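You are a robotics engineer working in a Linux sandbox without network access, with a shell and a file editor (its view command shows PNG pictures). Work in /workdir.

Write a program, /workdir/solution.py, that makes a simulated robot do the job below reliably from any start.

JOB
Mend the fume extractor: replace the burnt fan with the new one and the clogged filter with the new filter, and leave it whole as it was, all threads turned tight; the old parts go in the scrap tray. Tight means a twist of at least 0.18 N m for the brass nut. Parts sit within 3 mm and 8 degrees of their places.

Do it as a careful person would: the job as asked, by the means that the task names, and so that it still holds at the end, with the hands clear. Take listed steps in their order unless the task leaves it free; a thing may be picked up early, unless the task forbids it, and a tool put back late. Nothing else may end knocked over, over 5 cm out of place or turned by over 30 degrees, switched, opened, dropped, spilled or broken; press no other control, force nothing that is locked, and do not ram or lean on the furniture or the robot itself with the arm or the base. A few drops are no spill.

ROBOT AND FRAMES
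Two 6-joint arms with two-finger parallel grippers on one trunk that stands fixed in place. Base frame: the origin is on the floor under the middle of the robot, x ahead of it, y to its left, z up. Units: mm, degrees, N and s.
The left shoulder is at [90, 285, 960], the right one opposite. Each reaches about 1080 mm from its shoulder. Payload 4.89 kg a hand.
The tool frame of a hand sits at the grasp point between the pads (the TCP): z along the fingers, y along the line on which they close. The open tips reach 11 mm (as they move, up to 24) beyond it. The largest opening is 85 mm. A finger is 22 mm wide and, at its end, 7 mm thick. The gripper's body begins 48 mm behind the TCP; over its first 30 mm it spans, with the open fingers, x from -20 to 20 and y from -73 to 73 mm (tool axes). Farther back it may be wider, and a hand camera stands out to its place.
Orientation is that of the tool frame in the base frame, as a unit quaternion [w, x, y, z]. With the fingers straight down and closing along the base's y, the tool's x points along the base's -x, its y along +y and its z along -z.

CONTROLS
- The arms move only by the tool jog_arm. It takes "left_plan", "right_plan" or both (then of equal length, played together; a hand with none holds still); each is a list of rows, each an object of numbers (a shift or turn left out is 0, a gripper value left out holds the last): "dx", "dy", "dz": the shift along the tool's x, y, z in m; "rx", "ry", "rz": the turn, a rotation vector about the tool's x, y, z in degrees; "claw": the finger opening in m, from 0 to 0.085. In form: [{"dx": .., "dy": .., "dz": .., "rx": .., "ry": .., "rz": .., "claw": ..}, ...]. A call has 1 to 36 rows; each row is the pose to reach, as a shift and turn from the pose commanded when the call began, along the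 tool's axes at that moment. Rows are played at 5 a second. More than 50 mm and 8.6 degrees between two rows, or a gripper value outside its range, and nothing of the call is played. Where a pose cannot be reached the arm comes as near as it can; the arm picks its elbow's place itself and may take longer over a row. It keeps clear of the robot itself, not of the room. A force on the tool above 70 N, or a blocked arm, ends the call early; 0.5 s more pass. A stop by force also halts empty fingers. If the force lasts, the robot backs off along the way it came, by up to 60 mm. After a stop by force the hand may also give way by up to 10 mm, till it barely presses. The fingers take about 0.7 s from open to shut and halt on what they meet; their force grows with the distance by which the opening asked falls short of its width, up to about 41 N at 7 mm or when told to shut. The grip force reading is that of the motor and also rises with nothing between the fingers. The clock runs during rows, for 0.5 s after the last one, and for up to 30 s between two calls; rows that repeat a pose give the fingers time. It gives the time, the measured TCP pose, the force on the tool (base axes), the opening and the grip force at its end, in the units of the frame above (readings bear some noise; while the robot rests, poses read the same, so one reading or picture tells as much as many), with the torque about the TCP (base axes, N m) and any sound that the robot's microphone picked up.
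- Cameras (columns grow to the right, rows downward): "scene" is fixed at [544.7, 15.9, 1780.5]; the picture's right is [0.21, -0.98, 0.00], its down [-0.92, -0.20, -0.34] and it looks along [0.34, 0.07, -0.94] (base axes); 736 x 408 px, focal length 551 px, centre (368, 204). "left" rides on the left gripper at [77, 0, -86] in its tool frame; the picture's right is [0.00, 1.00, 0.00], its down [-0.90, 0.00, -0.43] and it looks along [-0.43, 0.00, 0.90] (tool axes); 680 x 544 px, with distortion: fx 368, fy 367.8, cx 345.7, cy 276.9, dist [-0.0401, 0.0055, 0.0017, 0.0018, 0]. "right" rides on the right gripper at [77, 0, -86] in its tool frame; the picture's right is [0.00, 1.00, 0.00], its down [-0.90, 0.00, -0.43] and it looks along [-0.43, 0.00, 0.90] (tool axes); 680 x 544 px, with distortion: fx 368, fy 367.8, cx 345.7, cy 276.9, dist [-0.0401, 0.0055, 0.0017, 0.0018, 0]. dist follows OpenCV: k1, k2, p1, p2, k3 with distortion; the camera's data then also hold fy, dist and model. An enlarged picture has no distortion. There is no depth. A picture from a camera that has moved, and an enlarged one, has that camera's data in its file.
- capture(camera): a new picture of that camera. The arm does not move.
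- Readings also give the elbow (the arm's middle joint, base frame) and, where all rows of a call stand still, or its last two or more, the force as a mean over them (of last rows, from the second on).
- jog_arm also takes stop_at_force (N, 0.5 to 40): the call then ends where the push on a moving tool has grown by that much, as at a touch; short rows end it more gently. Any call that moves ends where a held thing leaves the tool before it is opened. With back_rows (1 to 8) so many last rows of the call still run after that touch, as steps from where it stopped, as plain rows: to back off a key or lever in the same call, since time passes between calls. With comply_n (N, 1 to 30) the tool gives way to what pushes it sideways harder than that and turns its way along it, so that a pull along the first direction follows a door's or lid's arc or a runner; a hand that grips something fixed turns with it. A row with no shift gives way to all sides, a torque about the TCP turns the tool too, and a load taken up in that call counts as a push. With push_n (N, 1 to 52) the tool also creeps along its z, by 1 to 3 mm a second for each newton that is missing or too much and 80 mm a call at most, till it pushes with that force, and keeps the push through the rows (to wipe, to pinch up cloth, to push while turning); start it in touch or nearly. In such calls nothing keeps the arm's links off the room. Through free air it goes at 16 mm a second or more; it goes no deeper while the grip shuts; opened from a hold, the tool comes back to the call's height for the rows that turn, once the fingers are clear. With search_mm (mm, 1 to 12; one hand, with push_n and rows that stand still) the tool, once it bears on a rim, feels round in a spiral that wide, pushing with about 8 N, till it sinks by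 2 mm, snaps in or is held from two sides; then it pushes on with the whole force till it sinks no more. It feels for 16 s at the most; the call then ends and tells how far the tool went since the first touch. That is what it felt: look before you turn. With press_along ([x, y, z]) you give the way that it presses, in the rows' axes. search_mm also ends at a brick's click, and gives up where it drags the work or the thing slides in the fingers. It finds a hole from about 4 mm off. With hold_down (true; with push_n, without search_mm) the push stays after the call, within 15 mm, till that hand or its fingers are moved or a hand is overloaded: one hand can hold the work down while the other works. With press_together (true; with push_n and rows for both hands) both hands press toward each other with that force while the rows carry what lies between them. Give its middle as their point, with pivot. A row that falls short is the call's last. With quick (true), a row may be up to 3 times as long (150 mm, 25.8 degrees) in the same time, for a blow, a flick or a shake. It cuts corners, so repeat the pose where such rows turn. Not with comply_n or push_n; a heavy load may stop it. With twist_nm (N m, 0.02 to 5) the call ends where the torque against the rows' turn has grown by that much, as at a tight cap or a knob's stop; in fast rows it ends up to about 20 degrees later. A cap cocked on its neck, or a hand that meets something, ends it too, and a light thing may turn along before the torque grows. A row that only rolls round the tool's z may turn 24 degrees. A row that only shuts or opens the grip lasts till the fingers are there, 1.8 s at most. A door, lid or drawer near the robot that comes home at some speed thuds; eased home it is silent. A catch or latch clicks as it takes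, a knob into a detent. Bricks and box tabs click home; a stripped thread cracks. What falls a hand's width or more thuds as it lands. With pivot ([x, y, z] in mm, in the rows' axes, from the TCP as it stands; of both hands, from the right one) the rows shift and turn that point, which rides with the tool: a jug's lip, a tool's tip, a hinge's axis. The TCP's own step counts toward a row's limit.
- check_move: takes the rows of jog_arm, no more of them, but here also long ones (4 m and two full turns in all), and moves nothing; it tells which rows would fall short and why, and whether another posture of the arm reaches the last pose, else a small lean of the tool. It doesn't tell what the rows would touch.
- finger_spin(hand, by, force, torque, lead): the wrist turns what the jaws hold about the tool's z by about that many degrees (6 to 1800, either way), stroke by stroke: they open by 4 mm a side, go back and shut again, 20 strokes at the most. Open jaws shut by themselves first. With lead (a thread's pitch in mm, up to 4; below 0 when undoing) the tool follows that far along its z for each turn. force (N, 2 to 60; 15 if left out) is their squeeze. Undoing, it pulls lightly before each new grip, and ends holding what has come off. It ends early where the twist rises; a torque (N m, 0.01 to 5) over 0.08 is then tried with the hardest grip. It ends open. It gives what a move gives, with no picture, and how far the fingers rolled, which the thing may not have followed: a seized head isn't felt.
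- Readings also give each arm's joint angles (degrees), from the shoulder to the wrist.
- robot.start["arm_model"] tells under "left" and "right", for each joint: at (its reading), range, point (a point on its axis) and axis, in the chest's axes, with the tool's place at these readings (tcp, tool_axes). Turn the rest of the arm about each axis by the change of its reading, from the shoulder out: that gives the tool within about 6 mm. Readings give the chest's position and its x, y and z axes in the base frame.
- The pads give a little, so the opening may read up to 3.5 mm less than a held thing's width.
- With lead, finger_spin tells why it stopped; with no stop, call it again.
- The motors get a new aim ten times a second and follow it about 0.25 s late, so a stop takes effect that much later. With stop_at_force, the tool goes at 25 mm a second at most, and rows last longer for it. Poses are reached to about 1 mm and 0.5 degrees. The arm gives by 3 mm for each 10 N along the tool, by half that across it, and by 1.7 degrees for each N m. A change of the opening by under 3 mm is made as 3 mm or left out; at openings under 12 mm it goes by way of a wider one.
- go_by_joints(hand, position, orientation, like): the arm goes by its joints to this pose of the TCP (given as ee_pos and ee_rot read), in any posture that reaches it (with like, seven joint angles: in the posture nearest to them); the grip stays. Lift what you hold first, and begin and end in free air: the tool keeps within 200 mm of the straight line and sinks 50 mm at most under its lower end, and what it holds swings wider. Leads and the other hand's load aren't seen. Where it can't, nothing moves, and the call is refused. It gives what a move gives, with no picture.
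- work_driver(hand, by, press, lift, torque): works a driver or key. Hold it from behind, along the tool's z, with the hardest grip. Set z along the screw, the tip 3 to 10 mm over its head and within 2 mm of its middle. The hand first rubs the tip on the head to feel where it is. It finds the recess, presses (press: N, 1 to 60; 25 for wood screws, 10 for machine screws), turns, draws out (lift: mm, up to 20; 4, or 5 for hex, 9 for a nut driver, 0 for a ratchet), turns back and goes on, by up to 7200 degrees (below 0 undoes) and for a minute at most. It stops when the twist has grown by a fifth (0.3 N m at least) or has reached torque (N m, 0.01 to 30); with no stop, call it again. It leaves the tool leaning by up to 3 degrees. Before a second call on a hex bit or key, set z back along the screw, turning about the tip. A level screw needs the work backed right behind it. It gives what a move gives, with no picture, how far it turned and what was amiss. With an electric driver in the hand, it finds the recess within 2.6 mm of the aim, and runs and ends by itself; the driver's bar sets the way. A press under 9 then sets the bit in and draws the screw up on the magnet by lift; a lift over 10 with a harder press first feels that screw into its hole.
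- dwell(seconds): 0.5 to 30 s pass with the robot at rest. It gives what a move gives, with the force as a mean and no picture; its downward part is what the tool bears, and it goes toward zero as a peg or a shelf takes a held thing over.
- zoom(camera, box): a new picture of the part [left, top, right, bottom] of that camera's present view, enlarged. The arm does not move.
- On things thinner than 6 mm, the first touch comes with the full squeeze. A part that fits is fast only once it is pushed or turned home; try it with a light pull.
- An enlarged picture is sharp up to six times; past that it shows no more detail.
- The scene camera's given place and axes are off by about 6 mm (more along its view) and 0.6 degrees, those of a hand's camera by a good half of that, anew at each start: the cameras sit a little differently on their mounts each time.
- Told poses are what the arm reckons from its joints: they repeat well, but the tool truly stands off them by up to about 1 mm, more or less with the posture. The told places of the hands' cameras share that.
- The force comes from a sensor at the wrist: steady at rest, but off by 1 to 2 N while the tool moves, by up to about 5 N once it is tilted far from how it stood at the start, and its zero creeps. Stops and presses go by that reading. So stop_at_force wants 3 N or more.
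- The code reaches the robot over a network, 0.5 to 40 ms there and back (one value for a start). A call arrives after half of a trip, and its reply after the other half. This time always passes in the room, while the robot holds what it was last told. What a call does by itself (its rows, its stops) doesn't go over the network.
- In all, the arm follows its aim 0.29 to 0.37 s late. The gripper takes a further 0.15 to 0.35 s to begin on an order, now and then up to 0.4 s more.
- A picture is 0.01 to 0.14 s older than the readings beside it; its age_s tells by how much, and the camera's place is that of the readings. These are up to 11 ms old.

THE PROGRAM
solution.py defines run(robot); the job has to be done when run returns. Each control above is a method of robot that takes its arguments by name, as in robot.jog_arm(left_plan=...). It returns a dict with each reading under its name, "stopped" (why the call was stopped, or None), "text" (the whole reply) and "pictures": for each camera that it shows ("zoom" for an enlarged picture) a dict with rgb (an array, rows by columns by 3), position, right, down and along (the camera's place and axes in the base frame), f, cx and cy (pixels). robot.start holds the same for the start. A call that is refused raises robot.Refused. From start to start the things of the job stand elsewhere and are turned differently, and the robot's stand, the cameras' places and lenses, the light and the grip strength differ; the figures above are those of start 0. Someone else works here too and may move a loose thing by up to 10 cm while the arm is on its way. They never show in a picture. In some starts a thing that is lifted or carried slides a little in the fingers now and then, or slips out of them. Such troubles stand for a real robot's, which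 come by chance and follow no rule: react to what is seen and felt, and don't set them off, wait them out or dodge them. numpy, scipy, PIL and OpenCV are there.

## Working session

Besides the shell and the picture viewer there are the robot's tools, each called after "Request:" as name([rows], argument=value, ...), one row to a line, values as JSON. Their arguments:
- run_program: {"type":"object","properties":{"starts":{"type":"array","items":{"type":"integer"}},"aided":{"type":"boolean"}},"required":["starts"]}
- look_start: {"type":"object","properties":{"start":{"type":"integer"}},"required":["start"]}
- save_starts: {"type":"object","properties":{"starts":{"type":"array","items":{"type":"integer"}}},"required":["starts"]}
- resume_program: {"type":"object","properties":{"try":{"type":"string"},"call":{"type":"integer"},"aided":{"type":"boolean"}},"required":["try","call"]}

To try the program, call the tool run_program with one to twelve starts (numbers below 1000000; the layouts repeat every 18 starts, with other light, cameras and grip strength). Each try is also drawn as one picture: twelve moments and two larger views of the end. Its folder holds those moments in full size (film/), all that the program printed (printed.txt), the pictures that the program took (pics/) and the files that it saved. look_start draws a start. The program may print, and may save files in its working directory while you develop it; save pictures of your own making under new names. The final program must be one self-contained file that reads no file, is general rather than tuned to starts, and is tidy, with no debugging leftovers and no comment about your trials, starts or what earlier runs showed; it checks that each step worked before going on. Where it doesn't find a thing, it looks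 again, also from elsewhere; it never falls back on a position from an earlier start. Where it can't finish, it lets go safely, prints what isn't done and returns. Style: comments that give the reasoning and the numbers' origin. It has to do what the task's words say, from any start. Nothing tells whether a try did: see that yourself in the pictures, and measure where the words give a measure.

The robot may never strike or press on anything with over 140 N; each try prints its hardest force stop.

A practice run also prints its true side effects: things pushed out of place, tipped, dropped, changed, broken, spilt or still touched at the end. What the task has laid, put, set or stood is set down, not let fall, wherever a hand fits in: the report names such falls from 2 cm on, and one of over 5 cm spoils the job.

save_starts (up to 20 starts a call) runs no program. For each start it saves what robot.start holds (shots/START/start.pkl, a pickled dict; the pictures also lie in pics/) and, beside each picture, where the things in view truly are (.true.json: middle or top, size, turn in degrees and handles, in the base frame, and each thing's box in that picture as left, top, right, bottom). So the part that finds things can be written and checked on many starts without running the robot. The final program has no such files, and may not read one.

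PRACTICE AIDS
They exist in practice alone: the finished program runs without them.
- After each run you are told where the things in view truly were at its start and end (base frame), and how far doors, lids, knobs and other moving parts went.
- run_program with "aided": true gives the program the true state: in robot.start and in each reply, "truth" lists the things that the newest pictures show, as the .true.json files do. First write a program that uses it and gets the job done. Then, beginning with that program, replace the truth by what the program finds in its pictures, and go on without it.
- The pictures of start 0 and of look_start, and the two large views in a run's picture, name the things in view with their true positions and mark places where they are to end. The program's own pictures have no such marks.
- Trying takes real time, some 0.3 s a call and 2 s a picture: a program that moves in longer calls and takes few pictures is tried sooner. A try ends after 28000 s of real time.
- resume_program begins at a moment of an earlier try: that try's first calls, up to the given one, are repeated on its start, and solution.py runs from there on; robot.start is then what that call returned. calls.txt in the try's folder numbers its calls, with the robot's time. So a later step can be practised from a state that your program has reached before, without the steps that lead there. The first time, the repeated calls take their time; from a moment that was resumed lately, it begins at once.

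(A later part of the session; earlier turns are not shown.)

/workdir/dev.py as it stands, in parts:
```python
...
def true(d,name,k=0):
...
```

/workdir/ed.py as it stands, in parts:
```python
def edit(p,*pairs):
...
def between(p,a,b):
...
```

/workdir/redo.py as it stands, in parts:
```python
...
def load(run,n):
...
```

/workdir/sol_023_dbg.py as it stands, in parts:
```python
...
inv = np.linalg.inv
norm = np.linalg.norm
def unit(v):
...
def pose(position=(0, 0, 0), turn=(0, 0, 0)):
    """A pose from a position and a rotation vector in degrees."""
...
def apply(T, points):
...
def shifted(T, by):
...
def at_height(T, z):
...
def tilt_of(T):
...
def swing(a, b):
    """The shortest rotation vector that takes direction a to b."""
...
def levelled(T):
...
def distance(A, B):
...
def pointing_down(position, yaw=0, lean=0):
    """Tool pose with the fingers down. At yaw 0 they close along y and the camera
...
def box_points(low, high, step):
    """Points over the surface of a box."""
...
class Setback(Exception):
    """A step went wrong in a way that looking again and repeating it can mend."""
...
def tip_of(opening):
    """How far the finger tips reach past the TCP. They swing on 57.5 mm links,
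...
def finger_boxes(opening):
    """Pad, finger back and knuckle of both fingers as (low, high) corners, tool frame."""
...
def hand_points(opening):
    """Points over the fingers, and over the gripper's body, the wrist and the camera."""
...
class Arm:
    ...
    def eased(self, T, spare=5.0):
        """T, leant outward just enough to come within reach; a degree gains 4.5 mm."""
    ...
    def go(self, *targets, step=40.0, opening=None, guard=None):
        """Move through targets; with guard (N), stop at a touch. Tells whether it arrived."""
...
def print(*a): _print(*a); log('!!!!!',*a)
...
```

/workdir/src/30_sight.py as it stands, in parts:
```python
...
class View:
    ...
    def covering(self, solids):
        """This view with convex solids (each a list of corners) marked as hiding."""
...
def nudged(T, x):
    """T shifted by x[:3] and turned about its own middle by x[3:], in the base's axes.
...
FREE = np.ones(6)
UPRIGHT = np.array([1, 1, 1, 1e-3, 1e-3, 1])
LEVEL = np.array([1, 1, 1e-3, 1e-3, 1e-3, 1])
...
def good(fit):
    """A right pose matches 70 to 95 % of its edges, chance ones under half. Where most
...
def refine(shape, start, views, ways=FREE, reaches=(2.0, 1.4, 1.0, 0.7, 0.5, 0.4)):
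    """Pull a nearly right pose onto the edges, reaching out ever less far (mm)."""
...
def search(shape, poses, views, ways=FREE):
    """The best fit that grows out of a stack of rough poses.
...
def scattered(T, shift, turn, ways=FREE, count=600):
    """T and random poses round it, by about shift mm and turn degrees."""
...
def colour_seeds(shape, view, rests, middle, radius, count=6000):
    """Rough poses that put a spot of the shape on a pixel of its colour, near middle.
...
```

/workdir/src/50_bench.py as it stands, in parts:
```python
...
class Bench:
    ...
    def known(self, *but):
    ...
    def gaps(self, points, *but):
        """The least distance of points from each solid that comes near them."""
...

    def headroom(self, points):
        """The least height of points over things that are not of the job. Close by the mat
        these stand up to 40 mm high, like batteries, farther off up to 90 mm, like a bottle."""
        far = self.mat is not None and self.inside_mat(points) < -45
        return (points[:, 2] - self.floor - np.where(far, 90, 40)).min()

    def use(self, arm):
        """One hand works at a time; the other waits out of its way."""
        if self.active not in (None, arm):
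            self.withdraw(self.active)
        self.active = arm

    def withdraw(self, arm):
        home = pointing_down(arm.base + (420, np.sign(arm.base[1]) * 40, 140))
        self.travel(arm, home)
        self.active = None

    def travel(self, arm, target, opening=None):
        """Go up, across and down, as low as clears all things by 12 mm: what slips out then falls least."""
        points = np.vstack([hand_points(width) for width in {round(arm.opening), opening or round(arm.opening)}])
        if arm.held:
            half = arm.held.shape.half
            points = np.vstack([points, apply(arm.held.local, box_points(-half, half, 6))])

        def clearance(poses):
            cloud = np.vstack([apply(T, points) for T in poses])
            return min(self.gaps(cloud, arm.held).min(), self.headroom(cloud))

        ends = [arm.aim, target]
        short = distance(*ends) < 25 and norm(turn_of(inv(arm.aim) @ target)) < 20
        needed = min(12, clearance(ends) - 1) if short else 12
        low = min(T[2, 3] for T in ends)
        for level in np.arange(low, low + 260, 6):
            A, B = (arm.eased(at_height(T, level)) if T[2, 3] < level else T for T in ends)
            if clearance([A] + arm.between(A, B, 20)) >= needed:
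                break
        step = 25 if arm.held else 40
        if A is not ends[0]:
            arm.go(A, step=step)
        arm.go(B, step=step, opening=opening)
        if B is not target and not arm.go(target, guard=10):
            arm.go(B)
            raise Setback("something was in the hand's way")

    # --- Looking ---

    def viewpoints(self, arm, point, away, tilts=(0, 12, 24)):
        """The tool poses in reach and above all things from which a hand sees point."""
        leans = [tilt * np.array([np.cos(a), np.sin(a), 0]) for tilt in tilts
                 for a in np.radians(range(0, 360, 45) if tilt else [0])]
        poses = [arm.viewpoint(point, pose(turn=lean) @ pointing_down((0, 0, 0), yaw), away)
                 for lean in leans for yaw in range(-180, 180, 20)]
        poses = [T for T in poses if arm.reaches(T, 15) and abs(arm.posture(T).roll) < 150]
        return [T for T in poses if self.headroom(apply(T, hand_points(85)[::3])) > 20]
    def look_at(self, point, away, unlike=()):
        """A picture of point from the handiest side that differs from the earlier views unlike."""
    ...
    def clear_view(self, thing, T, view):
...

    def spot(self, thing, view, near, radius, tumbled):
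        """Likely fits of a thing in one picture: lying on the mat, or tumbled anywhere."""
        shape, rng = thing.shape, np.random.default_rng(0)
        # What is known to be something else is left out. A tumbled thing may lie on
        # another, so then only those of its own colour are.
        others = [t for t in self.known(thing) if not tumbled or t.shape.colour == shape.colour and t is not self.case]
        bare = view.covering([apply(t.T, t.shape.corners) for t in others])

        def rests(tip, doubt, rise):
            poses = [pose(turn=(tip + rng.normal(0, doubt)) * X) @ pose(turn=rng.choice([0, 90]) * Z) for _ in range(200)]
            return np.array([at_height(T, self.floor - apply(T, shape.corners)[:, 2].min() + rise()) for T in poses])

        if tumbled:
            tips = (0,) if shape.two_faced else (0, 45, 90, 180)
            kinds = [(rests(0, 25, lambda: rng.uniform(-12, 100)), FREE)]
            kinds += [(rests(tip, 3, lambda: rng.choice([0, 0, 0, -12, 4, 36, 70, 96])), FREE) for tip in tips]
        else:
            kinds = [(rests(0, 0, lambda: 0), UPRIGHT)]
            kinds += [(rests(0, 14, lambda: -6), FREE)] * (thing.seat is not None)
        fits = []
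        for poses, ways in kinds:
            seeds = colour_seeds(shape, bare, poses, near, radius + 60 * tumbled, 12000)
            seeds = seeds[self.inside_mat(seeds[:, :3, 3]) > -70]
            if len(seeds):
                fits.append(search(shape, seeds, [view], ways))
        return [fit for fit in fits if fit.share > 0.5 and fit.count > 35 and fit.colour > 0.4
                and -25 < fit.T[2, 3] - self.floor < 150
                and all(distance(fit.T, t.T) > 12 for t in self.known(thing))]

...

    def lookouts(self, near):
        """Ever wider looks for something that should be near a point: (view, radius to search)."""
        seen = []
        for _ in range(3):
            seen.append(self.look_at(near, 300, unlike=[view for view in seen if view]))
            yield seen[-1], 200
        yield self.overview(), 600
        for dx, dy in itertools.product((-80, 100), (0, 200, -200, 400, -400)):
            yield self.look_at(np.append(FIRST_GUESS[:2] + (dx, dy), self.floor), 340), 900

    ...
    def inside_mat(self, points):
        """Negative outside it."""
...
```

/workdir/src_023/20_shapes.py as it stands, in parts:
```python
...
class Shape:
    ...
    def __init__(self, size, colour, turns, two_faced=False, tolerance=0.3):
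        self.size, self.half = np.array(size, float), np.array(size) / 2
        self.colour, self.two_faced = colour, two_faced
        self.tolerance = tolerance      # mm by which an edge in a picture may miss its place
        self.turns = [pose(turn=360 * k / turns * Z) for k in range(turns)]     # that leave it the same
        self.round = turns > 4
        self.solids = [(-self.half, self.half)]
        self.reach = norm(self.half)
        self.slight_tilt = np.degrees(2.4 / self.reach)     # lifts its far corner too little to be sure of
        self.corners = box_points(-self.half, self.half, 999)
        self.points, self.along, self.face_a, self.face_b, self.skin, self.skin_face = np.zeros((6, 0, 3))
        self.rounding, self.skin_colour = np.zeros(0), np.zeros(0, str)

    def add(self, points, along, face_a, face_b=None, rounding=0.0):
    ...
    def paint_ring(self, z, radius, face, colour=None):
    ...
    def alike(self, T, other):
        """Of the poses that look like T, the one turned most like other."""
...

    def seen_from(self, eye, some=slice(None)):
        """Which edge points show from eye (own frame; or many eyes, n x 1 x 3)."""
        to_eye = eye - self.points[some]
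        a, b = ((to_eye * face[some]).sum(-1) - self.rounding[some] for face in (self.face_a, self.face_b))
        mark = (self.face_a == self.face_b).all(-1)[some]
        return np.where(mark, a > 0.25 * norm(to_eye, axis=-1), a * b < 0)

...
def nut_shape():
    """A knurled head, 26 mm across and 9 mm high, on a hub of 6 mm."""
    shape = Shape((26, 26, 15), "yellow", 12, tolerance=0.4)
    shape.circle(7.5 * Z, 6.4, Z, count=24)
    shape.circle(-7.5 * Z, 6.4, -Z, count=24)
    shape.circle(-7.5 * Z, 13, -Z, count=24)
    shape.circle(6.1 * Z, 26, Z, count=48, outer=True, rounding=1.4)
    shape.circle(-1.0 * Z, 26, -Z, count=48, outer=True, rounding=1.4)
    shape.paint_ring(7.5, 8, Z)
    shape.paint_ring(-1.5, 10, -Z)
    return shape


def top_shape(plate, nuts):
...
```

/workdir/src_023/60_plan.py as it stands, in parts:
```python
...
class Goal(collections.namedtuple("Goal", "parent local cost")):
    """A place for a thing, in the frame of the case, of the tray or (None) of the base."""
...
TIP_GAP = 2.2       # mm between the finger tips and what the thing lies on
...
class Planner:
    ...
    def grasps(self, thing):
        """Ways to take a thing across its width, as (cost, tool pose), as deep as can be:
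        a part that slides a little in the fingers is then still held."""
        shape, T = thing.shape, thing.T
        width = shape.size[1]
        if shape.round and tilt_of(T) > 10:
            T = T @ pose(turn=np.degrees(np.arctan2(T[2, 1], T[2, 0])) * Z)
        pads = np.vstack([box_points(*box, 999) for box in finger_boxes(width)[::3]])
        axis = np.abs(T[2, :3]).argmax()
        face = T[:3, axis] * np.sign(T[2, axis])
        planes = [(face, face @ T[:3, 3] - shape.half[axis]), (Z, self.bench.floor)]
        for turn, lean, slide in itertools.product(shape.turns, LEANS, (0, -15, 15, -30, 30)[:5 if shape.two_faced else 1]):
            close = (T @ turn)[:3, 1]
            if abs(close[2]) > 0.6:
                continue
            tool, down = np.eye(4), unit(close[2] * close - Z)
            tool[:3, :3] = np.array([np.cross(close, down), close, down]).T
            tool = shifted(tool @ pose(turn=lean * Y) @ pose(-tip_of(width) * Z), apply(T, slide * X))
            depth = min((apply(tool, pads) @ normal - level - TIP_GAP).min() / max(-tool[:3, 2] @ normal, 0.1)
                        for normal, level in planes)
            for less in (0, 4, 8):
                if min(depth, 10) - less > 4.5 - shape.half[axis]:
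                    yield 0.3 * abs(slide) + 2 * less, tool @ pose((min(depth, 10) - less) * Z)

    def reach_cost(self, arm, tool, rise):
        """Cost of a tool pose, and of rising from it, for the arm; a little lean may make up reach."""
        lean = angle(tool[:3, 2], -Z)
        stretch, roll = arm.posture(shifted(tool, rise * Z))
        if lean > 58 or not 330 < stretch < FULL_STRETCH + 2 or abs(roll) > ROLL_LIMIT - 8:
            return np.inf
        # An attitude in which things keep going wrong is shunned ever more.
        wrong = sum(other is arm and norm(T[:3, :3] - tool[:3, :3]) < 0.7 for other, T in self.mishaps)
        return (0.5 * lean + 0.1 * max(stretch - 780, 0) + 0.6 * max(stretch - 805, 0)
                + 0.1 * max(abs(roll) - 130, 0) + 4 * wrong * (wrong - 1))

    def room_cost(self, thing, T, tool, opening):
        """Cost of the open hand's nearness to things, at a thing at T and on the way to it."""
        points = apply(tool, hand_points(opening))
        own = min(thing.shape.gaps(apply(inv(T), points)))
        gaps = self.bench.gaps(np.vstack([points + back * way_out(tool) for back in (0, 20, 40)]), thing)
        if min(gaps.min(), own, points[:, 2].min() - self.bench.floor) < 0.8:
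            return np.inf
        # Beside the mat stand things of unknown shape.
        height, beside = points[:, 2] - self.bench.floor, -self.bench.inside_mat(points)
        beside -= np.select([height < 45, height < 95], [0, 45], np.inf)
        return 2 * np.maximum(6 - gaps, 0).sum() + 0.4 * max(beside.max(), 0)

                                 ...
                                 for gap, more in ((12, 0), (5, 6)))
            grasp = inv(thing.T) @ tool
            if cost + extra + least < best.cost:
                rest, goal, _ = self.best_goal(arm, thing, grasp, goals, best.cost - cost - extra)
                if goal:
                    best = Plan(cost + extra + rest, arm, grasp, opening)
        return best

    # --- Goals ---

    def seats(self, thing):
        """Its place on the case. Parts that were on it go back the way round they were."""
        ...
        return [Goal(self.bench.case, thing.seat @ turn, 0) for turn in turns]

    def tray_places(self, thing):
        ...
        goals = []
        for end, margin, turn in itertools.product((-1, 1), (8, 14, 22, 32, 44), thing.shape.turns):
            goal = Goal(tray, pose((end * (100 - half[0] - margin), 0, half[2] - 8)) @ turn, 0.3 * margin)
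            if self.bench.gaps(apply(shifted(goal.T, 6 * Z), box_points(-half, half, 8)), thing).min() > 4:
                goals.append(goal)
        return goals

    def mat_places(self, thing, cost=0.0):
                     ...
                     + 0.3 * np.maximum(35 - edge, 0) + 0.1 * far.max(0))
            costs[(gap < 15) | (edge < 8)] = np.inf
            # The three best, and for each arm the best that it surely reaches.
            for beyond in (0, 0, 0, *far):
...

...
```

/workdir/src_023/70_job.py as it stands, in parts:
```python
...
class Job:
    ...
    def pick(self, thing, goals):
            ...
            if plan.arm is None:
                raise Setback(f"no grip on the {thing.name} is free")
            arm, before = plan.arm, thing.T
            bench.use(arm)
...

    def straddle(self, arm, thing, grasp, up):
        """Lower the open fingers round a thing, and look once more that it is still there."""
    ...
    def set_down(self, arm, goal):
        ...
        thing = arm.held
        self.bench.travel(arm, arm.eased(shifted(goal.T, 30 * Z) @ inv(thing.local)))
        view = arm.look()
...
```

```bash
cd /workdir && cat dbg.py inj.py build.sh ed.py redo.py js.py; ls runs | tail -30
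```

```text
# ---- development only ----
import pickle, time, sys
np.set_printoptions(precision=1, suppress=True, linewidth=200)
LOG=open('log.txt','w')
def log(*a): LOG.write(' '.join(map(str,a))+'\n'); LOG.flush()
def brief(T): return 'None' if T is None else '%s y%.1f t%.1f'%(T[:3,3],yaw_of(T),tilt_of(T))
_search=search; _n=[0]
def search(shape,poses,views,ways=FREE):
    fit=_search(shape,poses,views,ways); _n[0]+=1
    who=sys._getframe(1).f_code.co_name
    log('   #%d'%_n[0],who,shape.colour,int(shape.size[0]),brief(fit.T),'s%.2f n%d c%.2f q%.2f'%fit[1:],'' if good(fit) else 'BAD','| from',poses[0,:3,3])
    ims=[]
    for v in views:
        im=v.image.astype('u1').copy(); im[v.hidden>0]=im[v.hidden>0]*0.7
        if fit.T is not None:
            m=match_edges(shape,fit.T,v,.4); uv=v.project(apply(fit.T,m.points)); ok=m.found&(np.abs(misses([m],fit.T))<max(shape.tolerance,.6/v.scale_at(fit.T[:3,3])))
            for p,o in zip(uv,ok): cv2.circle(im,(int(p[0]*16),int(p[1]*16)),12,(0,255,0) if o else (255,0,0),-1,cv2.LINE_AA,4)
        ims.append(im)
    cv2.imwrite('s%03d.jpg'%_n[0],np.hstack(ims)[...,::-1])
    if not good(fit) and who!='spot':
        vs=[dict(v.__dict__,image=v.image.astype('u1'),hidden=v.hidden.astype('u1'),cache={}) for v in views]
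        pickle.dump((shape.colour,shape.size,poses[:600],vs,ways),open('s%03d.pkl'%_n[0],'wb'))
    return fit
_take=Arm.take
def take(self,reply):
    _take(self,reply)
    extra=[l for l in reply['text'].split('\n') if not l.startswith(('t:','left_','right_','chest')) and 'joints allow' not in l]
    f=sys._getframe(1); names=[]
    while f and len(names)<4: names.append(f.f_code.co_name); f=f.f_back
    if reply['stopped'] or extra and 'picture' not in str(extra) or 'travel' not in names:
        log('%.0fs'%reply['t'],self.side[0],[n for n in names if n not in('play','go')][0],self.T[:3,3],'w',self.opening,'F',reply[self.side+'_contact_force'],'G',reply[self.side+'_grasp_force'],self.stop[:60],[e[:170] for e in extra if e[:30] not in self.stop] or '')
Arm.take=take
_solve=solve_mount
def solve_mount(mount,parts,sightings):
    r=_solve(mount,parts,sightings); log('mount',r[0][:3,3]-mount[:3,3],brief(r[1]),'%.2f'%r[2],len(sightings)); return r
import builtins
_print=builtins.print
def print(*a): _print(*a); log('!!!!!',*a)
_bg=Planner.best_grasp
def best_grasp(self,thing,goals):
    t0=time.time(); p=_bg(self,thing,goals)
    log('  plan',thing.name,'cost %.1f'%p.cost,p.arm and p.arm.side,p.opening,p.arm and 'lean %.0f'%angle((thing.T@p.grasp)[:3,2],-Z),'%.1fs'%(time.time()-t0)); return p
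Planner.best_grasp=best_grasp
_fo=Job.fit_on
def fit_on(self,arm,goal):
    _fo(self,arm,goal); log('  off seat',np.round(self.off_seat(arm.held),2))
Job.fit_on=fit_on
_ins=Job.insist
def insist(self,step):
    log('=====',getattr(step,'func',step).__name__,[a.name for a in getattr(step,'args',())],time.strftime('%H:%M:%S'),'cpu %.0f'%time.process_time()); return _ins(self,step)
Job.insist=insist
_spin=Arm.spin
def spin(self,**k):
    t=_spin(self,**k); log('   moment',self.reply[self.side+'_moment'],repr(self.reply.get('fingers rolled')),k); return t
Arm.spin=spin

_tip=Bench.tray_in_place
def tray_in_place(self,view):
    r=_tip(self,view); log('   tray_in_place',r)
    if not r: pickle.dump((dict(view.__dict__,cache={}),[(t.name,t.T) for t in self.known()]),open('tip%03d.pkl'%_n[0],'wb'))
    return r
Bench.tray_in_place=tray_in_place


# ---- development only: drops at random ----
_rng=[None]; DROP=0.007
_play=Arm.play
def play(self,poses,opening=None,**options):
    if _rng[0] is None: _rng[0]=np.random.default_rng(int(self.robot.start['pictures']['scene']['rgb'].sum()))
    if self.held and opening is None and len(poses)>2 and INJ_OK(self.held):
        hit=np.nonzero(_rng[0].random(len(poses))<DROP)[0]
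        if len(hit):
            thing=self.held
            if not _play(self,poses[:hit[0]+1],None,**options): return False
            log('>>>>> drop',thing.name,brief(thing.T))
            self.held=None; _play(self,[self.aim]*2,thing.shape.size[1]+8); self.held=thing
            return _play(self,[self.aim]*2,0)
    return _play(self,poses,opening,**options)
def INJ_OK(t): return True
Arm.play=play
_look=Arm.look; TRUTH={}
class Spy:
    def __init__(s,r): s.r=r
    def __getattr__(s,k):
        a=getattr(s.r,k)
        if k!='capture': return a
        def f(**kw):
            r=a(**kw); t=r.get('truth') or []
            t=t.get('things',t) if isinstance(t,dict) else t
            TRUTH['last']=t; return r
        return f
_hunt=Bench.hunt
def hunt(self,thing,*a,**k):
    try: return _hunt(self,thing,*a,**k)
    finally:
        if self.surveyed:
            log('   HUNTED',thing.name,'LOST' if thing.lost else brief(thing.T),'TRUE',[(t['centre'],t.get('yaw'),t.get('tilt')) for t in TRUTH.get('last',[]) if thing.name.split()[-1] in t['name'] and (thing.name.split()[0] in t['name'] or 'nut' in t['name'] or len(thing.name.split())==1)])
Bench.hunt=hunt
_run=run
def run(robot): _run(Spy(robot))
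#!/bin/bash
# build.sh [extra files...]: concatenates src/*.py (+ extras) into solution.py
cd /workdir; cat src/*.py "$@" > solution.py; python -m pyflakes solution.py 2>/dev/null | head; python -c "import ast;ast.parse(open('/workdir/solution.py').read())"; wc -l solution.py
def edit(p,*pairs):
    s=open(p).read()
    for a,b in pairs:
        assert s.count(a)==1,(p,s.count(a),a)
        s=s.replace(a,b)
    open(p,'w').write(s)
def between(p,a,b):
    s=open(p).read(); i=s.index(a); return s[i:s.index(b,i)]
# redo.py run n... : repeat saved searches with the present code, draw to view/a.png
import sys,glob,pickle,time
for f in sorted(glob.glob('/workdir/src/*.py')): exec(open(f).read())
np.set_printoptions(precision=1,suppress=True,linewidth=200)
def shape_of(colour,size):
    for sh in (case_shape(),fan_shape('brown','brown'),fan_shape('blue','black'),plate_shape(14,'yellow',43.7),plate_shape(16,'tan'),plate_shape(16,'white'),plate_shape(10,'teal'),nut_shape(),tray_shape()):
        if sh.colour==colour and abs(sh.size[0]-size[0])<2: return sh
def load(run,n):
    run=glob.glob('/workdir/runs/'+run+'*')[0]
    colour,size,poses,vs,ways=pickle.load(open(f'{run}/s{int(n):03d}.pkl','rb'))
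    views=[]
    for d in vs:
        v=View.__new__(View); v.__dict__.update(d); v.image=v.image.astype('f4'); v.hidden=v.hidden.astype('f4'); v.cache={}; views.append(v)
    return shape_of(colour,size),poses,views,ways
def overlay(shape,T,v,k=1):
    im=v.image.astype('u1').copy(); im[v.hidden>0]=im[v.hidden>0]*0.7
    im=cv2.resize(im,None,fx=k,fy=k,interpolation=cv2.INTER_CUBIC)
    if T is not None:
        m=match_edges(shape,T,v,.4); uv=(v.project(apply(T,m.points))+.5)*k-.5; ok=m.found&(np.abs(misses([m],T))<max(shape.tolerance,.6/v.scale_at(T[:3,3])))
        for p,o in zip(uv,ok): cv2.circle(im,(int(p[0]*16),int(p[1]*16)),14,(0,255,0) if o else (255,0,0),-1,cv2.LINE_AA,4)
    return im
def brief(T): return 'None' if T is None else '%s y%.1f t%.1f'%(T[:3,3],yaw_of(T),tilt_of(T))
def sheet(tiles):
    c=min(len(tiles),2 if len(tiles)<=4 else 3)
    while len(tiles)%c: tiles.append(np.zeros_like(tiles[0]))
    cv2.imwrite('/workdir/view/a.png',np.vstack([np.hstack(tiles[i:i+c]) for i in range(0,len(tiles),c)])[...,::-1])
if __name__=='__main__':
    tiles=[]
    for n in sys.argv[2:]:
        shape,poses,views,ways=load(sys.argv[1],n); t0=time.time()
        fit=search(shape,poses,views,ways); print(n,shape.colour,brief(fit.T),'s%.2f n%d c%.2f q%.2f'%fit[1:],'%.2fs'%(time.time()-t0),'from',brief(poses[0]))
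        tiles+=[overlay(shape,fit.T,v) for v in views]
    sheet(tiles)
import sys,cv2,numpy as np,glob
# js.py run n1 n2 ... -> view/a.png
run=glob.glob('runs/'+sys.argv[1]+'*')[0]
ims=[cv2.imread(f'{run}/s{int(n):03d}.jpg') for n in sys.argv[2:]]
tiles=[]
for n,im in zip(sys.argv[2:],ims):
    for k in range(0,im.shape[1]-100,680):
        t=np.zeros((544,680,3),'u1'); p=im[:,k:k+680]; t[:p.shape[0],:p.shape[1]]=p
        cv2.putText(t,n,(5,25),0,.8,(0,255,255),2); tiles.append(t)
c=2 if len(tiles)<=4 else 3
while len(tiles)%c and len(tiles)>1: tiles.append(np.zeros_like(tiles[0]))
c=min(c,len(tiles))
cv2.imwrite('view/a.png',np.vstack([np.hstack(tiles[i:i+c]) for i in range(0,len(tiles),c)]))
019_start5
020_start5
021_start0
021_start12
021_start6
021_start9
022_start37
022_start38
022_start44
022_start45
022_start48
022_start49
022_start52
022_start53
023_start56
023_start60
023_start61
023_start66
023_start67
023_start68
023_start70
023_start71
024_start1008
024_start1009
024_start1013
024_start1014
024_start1017
024_start1020
024_start1021
024_start1024
```

View /workdir/start0/pics/000_scene.png

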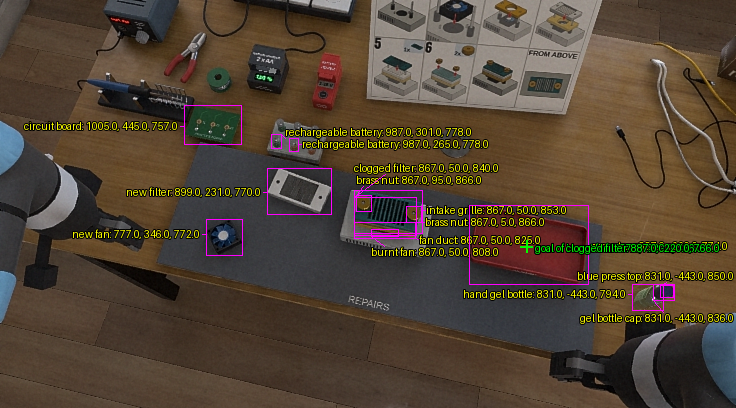

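```bash
cd /workdir && grep -hE '>>>>>|HUNTED|!!!!!' runs/024_start1017/log.txt runs/024_start1008/log.txt | cut -c1-200 | head -60; ls runs/024_start1017 | grep -v '^s[0-9]' ; du -sh runs; df -h /workdir | tail -1
```

```text
>>>>> drop second nut [726.4 -19.6 799.6] y60.3 t0.1
!!!!! Trying again: the second nut slipped out of the fingers.
   HUNTED second nut [726.3 -18.9 768.6] y58.3 t0.0 TRUE [([711.0, 144.0, 769.0], -26.0, 0), ([727.0, -19.0, 769.0], -31.0, 0)]
>>>>> drop burnt fan [834.8 -90.1 894.7] y90.6 t0.6
!!!!! Trying again: the burnt fan slipped out of the fingers.
   HUNTED burnt fan [836.3 -97.7 775.4] y87.8 t0.0 TRUE [([837.0, -98.0, 776.0], -92.0, 0)]
>>>>> drop second nut [816.   55.2 890.8] y60.3 t0.4
!!!!! Trying again: the second nut slipped out of the fingers.
   HUNTED second nut [816.8  55.2 870.7] y56.8 t0.0 TRUE [([816.0, 145.0, 866.0], -61.0, 0), ([817.0, 55.0, 872.0], -39.0, 0)]
!!!!! The extractor is mended.
!!!!! Trying again: the second nut slipped out of the fingers.
   HUNTED second nut [804.8 -29.9 763.8] y60.6 t12.0 TRUE [([762.0, 94.0, 769.0], 1.0, 0), ([805.0, -30.0, 769.0], -126.0, 180)]
!!!!! Trying again: no grip on the second nut is free.
   HUNTED second nut [804.9 -30.1 763.4] y58.7 t8.2 TRUE [([762.0, 94.0, 769.0], 1.0, 0), ([805.0, -30.0, 769.0], -126.0, 180)]
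!!!!! Trying again: no grip on the second nut is free.
!!!!! Trying again: no grip on the second nut is free.
   HUNTED second nut [805.3 -29.3 764.5] y47.8 t21.5 TRUE [([762.0, 94.0, 769.0], 1.0, 0), ([805.0, -30.0, 769.0], -126.0, 180)]
!!!!! Trying again: the second nut is not where it was.
   HUNTED second nut [804.8 -30.  763.8] y42.6 t12.6 TRUE [([762.0, 94.0, 769.0], 1.0, 0), ([805.0, -30.0, 769.0], -126.0, 180)]
   HUNTED second nut [804.7 -29.9 769.1] y165.2 t179.5 TRUE [([762.0, 94.0, 769.0], 1.0, 0), ([805.0, -30.0, 769.0], -126.0, 180)]
!!!!! Trying again: the fingers shut on something else than the second nut.
   HUNTED second nut [807.1 -26.4 763.7] y164.2 t11.5 TRUE [([762.0, 94.0, 769.0], 1.0, 0), ([807.0, -27.0, 769.0], -124.0, 180)]
   HUNTED second nut [806.8 -26.9 763.7] y175.5 t0.0 TRUE [([762.0, 94.0, 769.0], 1.0, 0), ([807.0, -27.0, 769.0], -124.0, 180)]
!!!!! Trying again: the second nut did not come to rest where it should.
   HUNTED second nut [755.2 -26.3 765.1] y161.9 t0.0 TRUE [([762.0, 94.0, 769.0], 1.0, 0), ([756.0, -25.0, 769.0], -166.0, 180)]
   HUNTED second nut [756.1 -24.8 765.3] y150.3 t0.0 TRUE [([762.0, 94.0, 769.0], 1.0, 0), ([756.0, -25.0, 769.0], -166.0, 180)]
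!!!!! Trying again: the second nut is not where it was.
   HUNTED second nut [755.  -25.4 763.9] y137.5 t11.7 TRUE [([762.0, 94.0, 769.0], 1.0, 0), ([756.0, -25.0, 769.0], -166.0, 180)]
   HUNTED second nut [755.5 -25.5 763.3] y128.0 t10.5 TRUE [([762.0, 94.0, 769.0], 1.0, 0), ([756.0, -25.0, 769.0], -166.0, 180)]
!!!!! Trying again: the second nut is not where it was.
   HUNTED second nut [755.7 -25.1 763.6] y114.9 t11.2 TRUE [([762.0, 94.0, 769.0], 1.0, 0), ([756.0, -25.0, 769.0], -166.0, 180)]
   HUNTED second nut [760.8 -25.4 755.5] y108.5 t10.8 TRUE [([762.0, 94.0, 769.0], 1.0, 0), ([756.0, -25.0, 769.0], -166.0, 180)]
!!!!! Trying again: no grip on the second nut is free.
!!!!! Trying again: no grip on the second nut is free.
!!!!! Trying again: no grip on the second nut is free.
!!!!! Stopped, since it went wrong twelve times. Not done: take off the second nut, take off the grille, scrap the clogged filter, take off the duct, scrap the burnt fan, put on the new fan, put on th
calls.txt
film
film.png
log.txt
pics
printed.txt
solution.py
4.7G	runs
/dev/vda        252G  6.2G   76G   8% /
```

```bash
cd /workdir && cp -r src src_024 && cat > e1.py <<'EOF'
from ed import *
edit('src/20_shapes.py',
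('''        self.corners = box_points(-self.half, self.half, 999)
''','''        self.corners = box_points(-self.half, self.half, 999)
        self.flank = box_points(-(self.half - 1) * (1, 0, 1), (self.half - 1) * (1, 0, 1), 2)   # where pads can bear
        self.rests = (0,) if two_faced else (0, 90, 180)    # tilts at which it can come to lie
'''),
('''    def seen_from(self, eye''','''    def underside(self, T):
        """The height of its lowest point at pose T."""
        return (apply(T, self.points)[:, 2] - self.rounding).min()

    def seen_from(self, eye'''),
('''    shape.paint_ring(-1.5, 10, -Z)
''','''    shape.paint_ring(-1.5, 10, -Z)
    shape.flank = np.outer(np.linspace(-0.1, 6.1, 7), Z)
    shape.rests += (45,)    # on the rims of head and hub
'''))

edit('src/50_bench.py',
(between('src/50_bench.py','    def headroom(','    def use('),'''    def headroom(self, points):
        """The least height of points over things that are not of the job. Close by the mat
        these stand up to 40 mm high, like batteries, farther off up to 90 mm, like a bottle."""
        inside = np.zeros(len(points)) if self.mat is None else self.inside_mat(points)
        return (points[:, 2] - self.floor - np.select([inside > 0, inside > -45], [28, 40], 90)).min()

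    def clearance(self, arm, poses, opening=None):
        """How near a hand and its load come to anything at these poses."""
        points = np.vstack([hand_points(round(width)) for width in (arm.opening, opening) if width is not None])
        if arm.held:
            half = arm.held.shape.half
            points = np.vstack([points, apply(arm.held.local, box_points(-half, half, 6))])
        cloud = np.vstack([apply(T, points) for T in poses])
        return min(self.gaps(cloud, arm.held).min(), self.headroom(cloud))

'''),
(between('src/50_bench.py','        points = np.vstack([hand_points(width) for width in {round','        ends = [arm.aim, target]'),''),
('min(12, clearance(ends) - 1)','min(12, self.clearance(arm, ends, opening) - 1)'),
('if clearance([A] + arm.between(A, B, 20)) >= needed','if self.clearance(arm, [A] + arm.between(A, B, 20), opening) >= needed'),
('''    # --- Looking ---
''','''    def carry_low(self, arm, target):
        """Travel to a low target, coming down as soon as the rest of the way is free."""
        way = [at_height(T, target[2, 3] + 12) for T in arm.between(arm.aim, target, 15)]
        blocked = [k for k, T in enumerate(way) if self.clearance(arm, [T]) < 12]
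        if blocked and distance(way[blocked[-1]], target) > 50:
            self.travel(arm, way[min(blocked[-1] + 1, len(way) - 1)])
        self.travel(arm, target)

    # --- Looking ---
'''),
(between('src/50_bench.py','    def spot(self, thing, view, near','    def lookouts('),'''    def resting(self, shape, tilt, doubt, rises):
        """Poses of a shape at about a tilt, its underside at any of these heights over the mat."""
        rng = np.random.default_rng(0)
        poses = [pose(turn=rng.normal(tilt, doubt) * X) @ pose(turn=rng.choice([0, 90]) * Z) for _ in range(200)]
        return np.array([at_height(T, self.floor - shape.underside(T) + rng.choice(rises)) for T in poses])

    def spot(self, thing, view, near, radius, tumbled):
        """Likely fits of a thing in one picture: lying on the mat, or tumbled anywhere."""
        shape = thing.shape
        # What is known to be something else is left out. A tumbled thing may lie on
        # another, so then only those of its own colour are.
        others = [t for t in self.known(thing) if not tumbled or t.shape.colour == shape.colour and t is not self.case]
        bare = view.covering([apply(t.T, t.shape.corners) for t in others])
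        if tumbled:
            # It may lean, or lie on the mat, the table, the tray's floor, the case or its plates.
            kinds = [(self.resting(shape, 0, 25, range(-12, 100)), FREE), (self.resting(shape, 60, 20, [0]), FREE)]
            kinds += [(self.resting(shape, tilt, 3, [0, 0, 0, -12, 4, 36, 70, 96]), FREE) for tilt in shape.rests]
        else:
            kinds = [(self.resting(shape, 0, 0, [0]), UPRIGHT)]
            kinds += [(self.resting(shape, 0, 14, [-6]), FREE)] * (thing.seat is not None)
        fits = []
        for poses, ways in kinds:
            seeds = colour_seeds(shape, bare, poses, near, radius + 60 * tumbled, 12000)
            seeds = seeds[self.inside_mat(seeds[:, :3, 3]) > -70]
            if len(seeds):
                fits.append(search(shape, seeds, [view], ways))
        return [fit for fit in fits if fit.share > 0.5 and fit.count > 35 and fit.colour > 0.4
                and -25 < fit.T[2, 3] - self.floor < 150
                and all(distance(fit.T, t.T) > 12 for t in self.known(thing) if t.shape.colour == shape.colour)]

    def confirm(self, thing, rough):
        """Measure a thing near a rough pose from two sides. Tells whether it is there."""
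        shape, views = thing.shape, []
        for _ in range(2):
            view = self.look_at(rough[:3, 3], 150 + shape.reach, unlike=views)
            if view is None:
                return False
            views.append(self.clear_view(thing, rough, view))
        starts = [np.concatenate([scattered(rough, 3, 5), scattered(rough, 12, 10, count=3000)])]
        if thing.seat is None:      # the case and the tray can only stand on the mat
            starts = [np.array([at_height(levelled(T), self.floor + shape.half[2]) for T in starts[0]])]
        elif self.surveyed and len(shape.rests) > 1:
            # From afar a nut or a fan looks much the same whichever way up it has fallen.
            rises = shape.underside(rough) - self.floor + np.arange(-10, 11)
            starts += [colour_seeds(shape, views[0], self.resting(shape, tilt, 3, rises), rough[:3, 3], 0)
                       for tilt in shape.rests]
        fits = [search(shape, seeds, views, LEVEL if thing.seat is None else FREE) for seeds in starts if len(seeds)]
        fits = [fit for fit in fits if good(fit) and self.possible(thing, fit.T)]
        if not fits:
            return False
        fit = max(fits, key=lambda fit: fit.count * fit.share)
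        # What lies nearly flat does lie flat, unless the edges clearly say otherwise.
        lean = swing(fit.T[:3, 2], Z * np.sign(fit.T[2, 2]))
        if 0.1 < norm(lean) < 15:
            flat = refine(shape, nudged(fit.T, np.append(np.zeros(3), lean)), views, UPRIGHT)
            fit = flat if flat.count > (0.7 if norm(lean) < shape.slight_tilt else 0.92) * fit.count else fit
        thing.T = shape.alike(fit.T, np.eye(4) if thing.local is None else levelled(thing.T))
        return True

    def possible(self, thing, T):
        """Neither sunk into the mat or the table, 12 mm lower, nor where another part is."""
        ground = self.floor - 12 * (self.inside_mat(T[None, :3, 3])[0] < thing.shape.reach)
        return thing.shape.underside(T) > ground - 3 and all(distance(T, t.T) > 8 for t in self.known(thing, self.tray))

'''))

edit('src/60_plan.py',
('''LEANS = ''','''Push = collections.namedtuple("Push", "cost arm start shift")
LEANS = '''),
(between('src/60_plan.py','        pads = np.vstack([box_points(*box, 999)','    def reach_cost('),'''        pads = np.vstack([box_points(*box, 999) for box in finger_boxes(width)[::3]])
        axis = np.abs(T[2, :3]).argmax()
        face = T[:3, axis] * np.sign(T[2, axis])
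        planes = [(face, face @ T[:3, 3] - min(shape.half[axis], 13)), (Z, self.bench.floor)]
        slides = (0, -15, 15, -30, 30, -44, 44) if shape.two_faced else (0, -4.5, 4.5, -9, 9)
        for turn, lean, slide in itertools.product(shape.turns, LEANS, slides):
            close = (T @ turn)[:3, 1]
            if abs(close[2]) > 0.6:
                continue
            tool, down = np.eye(4), unit(close[2] * close - Z)
            tool[:3, :3] = np.array([np.cross(close, down), close, down]).T
            tool = shifted(tool @ pose(slide * X, lean * Y) @ pose(-tip_of(width) * Z), T[:3, 3])
            depth = min((apply(tool, pads) @ normal - level - TIP_GAP).min() / max(-tool[:3, 2] @ normal, 0.1)
                        for normal, level in planes)
            x, _, z = apply(inv(tool) @ T @ turn, shape.flank).T
            for less in (0, 4, 8):
                bite = np.minimum(11 - np.abs(x), tip_of(width) + depth - less - z).max()     # from the pads' edges
                if bite > 3:
                    yield 0.3 * abs(slide) + 2 * less + 3 * max(6 - bite, 0), tool @ pose((depth - less) * Z)

'''),
('''        if min(gaps.min(), own, points[:, 2].min() - self.bench.floor) < 0.8:
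            return np.inf
''','''        if min(gaps.min(), own, points[:, 2].min() - self.bench.floor) < 0.8:
            return np.inf
        # The fingers must not shut on anything else, such as the tray's wall.
        if opening and self.bench.gaps(apply(tool, hand_points(round(thing.shape.size[1]))), thing).min() < 0:
            return np.inf
'''),
('''    # --- Goals ---
''','''    def best_push(self, thing):
        """How shut fingers can shove a thing 60 mm into the open, in line with its middle."""
        bench, shape, T = self.bench, thing.shape, thing.T
        body = shape.points[np.argsort(shape.points[:, 0])]
        body, middle, fingers = apply(T, body), T[:3, 3], hand_points(0)[hand_points(0)[:, 2] > -20]
        now, best = bench.gaps(body, thing).min(), Push(np.inf, None, None, None)
        # A plate that stands on its edge is pushed over; else a low push is best, as it does not tip.
        on_edge = shape.two_faced and tilt_of(T) > 70
        top = body[:, 2].max() - 6
        heights = [top] if on_edge else np.linspace(shape.underside(T) + 3, top, 4)
        for heading in range(0, 360, 15):
            way = apply(pose(turn=heading * Z), X)
            rubbing = min(now, 1) - 1 - min(bench.gaps(body + far * way, thing).min() for far in range(10, 61, 10))
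            room = sum(min(bench.gaps(third + 60 * way, thing).min(), 20) for third in np.array_split(body, 3))
            gain = (room - 10 * max(rubbing, 0) - max(10 - bench.inside_mat(body + 60 * way).min(), 0)
                    + 100 * on_edge * abs(way @ T[:3, 2]))
            for z, yaw in itertools.product(heights, range(0, 360, 90)):
                cost = 1.5 * max(z - middle[2], 0) + 3 * (yaw % 180 == 0) - gain
                tool = pointing_down(np.append(middle[:2], z + tip_of(0)), heading + yaw)
                costs = [cost + self.reach_cost(arm, tool, 20) for arm in bench.arms]
                if min(costs) < best.cost:
                    back = next(far for far in itertools.count(9, 3)
                                if min(shape.gaps(apply(inv(T) @ shifted(tool, -far * way), fingers))) > 5)
                    start, shift = shifted(tool, -back * way), 65 * way
                    room = max(self.room_cost(thing, shifted(T, s * shift), shifted(start, s * shift), 0) for s in (0, 0.5, 1))
                    if min(costs) + room < best.cost:
                        best = Push(min(costs) + room, bench.arms[np.argmin(costs)], start, shift)
        return best

    # --- Goals ---
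'''),
('''            goal = Goal(tray, pose((end * (100 - half[0] - margin), 0, half[2] - 8)) @ turn, 0.3 * margin)
''','''            goal = Goal(tray, pose((end * (100 - half[0] - margin), 0, half[2] - 8)) @ turn, 0.3 * margin)
            if thing.fell:      # it is given a new place
                goal = goal._replace(cost=goal.cost + 0.4 * max(60 - distance(goal.T, thing.T), 0))
'''),
('''            costs[(gap < 15) | (edge < 8)] = np.inf
''','''            # What can roll is kept to the mat's middle, far from the table's edge.
            costs += shape.round * 0.12 * np.maximum(100 - edge, 0)
            costs[(gap < 15) | (edge < 8)] = np.inf
'''))

edit('src/70_job.py',
('''                raise Setback(f"no grip on the {thing.name} is free")
''','''                self.shove(thing)
                raise Setback(f"no grip on the {thing.name} was free")
'''),
('''    def straddle(self''','''    def shove(self, thing):
        """Push a thing away from what keeps the fingers from it."""
        _, arm, start, shift = self.planner.best_push(thing)
        if arm:
            self.bench.use(arm)
            self.bench.travel(arm, arm.eased(shifted(start, 45 * Z)), 0)
            thing.lost = True
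            if arm.go(arm.eased(start), step=5, guard=5):
                arm.go(arm.eased(shifted(start, shift)), step=5, guard=5)
                arm.go(shifted(arm.aim, -6 * unit(shift)), step=5)
            arm.go(arm.eased(shifted(arm.aim, 45 * Z)), step=10)

    def straddle(self'''),
('self.bench.travel(arm, arm.eased(shifted(goal.T, 30 * Z) @ inv(thing.local)))','self.bench.carry_low(arm, arm.eased(shifted(goal.T, 30 * Z) @ inv(thing.local)))'))
EOF
python e1.py && ./build.sh && python - <<'EOF'
import json,glob
f=glob.glob('/workdir/shots/*/*scene*.true.json')[0]; d=json.load(open(f)); d=d.get('things',d) if isinstance(d,dict) else d
print(f); print(d[0]); print([t['name'] for t in d])
EOF
tail -5 runs/024_start1008/calls.txt; grep -c . runs/024_start10*/calls.txt
```

```text
1885 solution.py
455 1302.4 s capture
456 1305.8 s jog_arm
457 1305.8 s capture
458 1310.1 s jog_arm
459 1311.3 s jog_arm
runs/024_start1008/calls.txt:459
runs/024_start1009/calls.txt:527
runs/024_start1013/calls.txt:510
runs/024_start1014/calls.txt:463
runs/024_start1017/calls.txt:509
runs/024_start1020/calls.txt:509
runs/024_start1021/calls.txt:670
runs/024_start1024/calls.txt:442Traceback (most recent call last):
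  File "<stdin>", line 2, in <module>
IndexError: list index out of range
```

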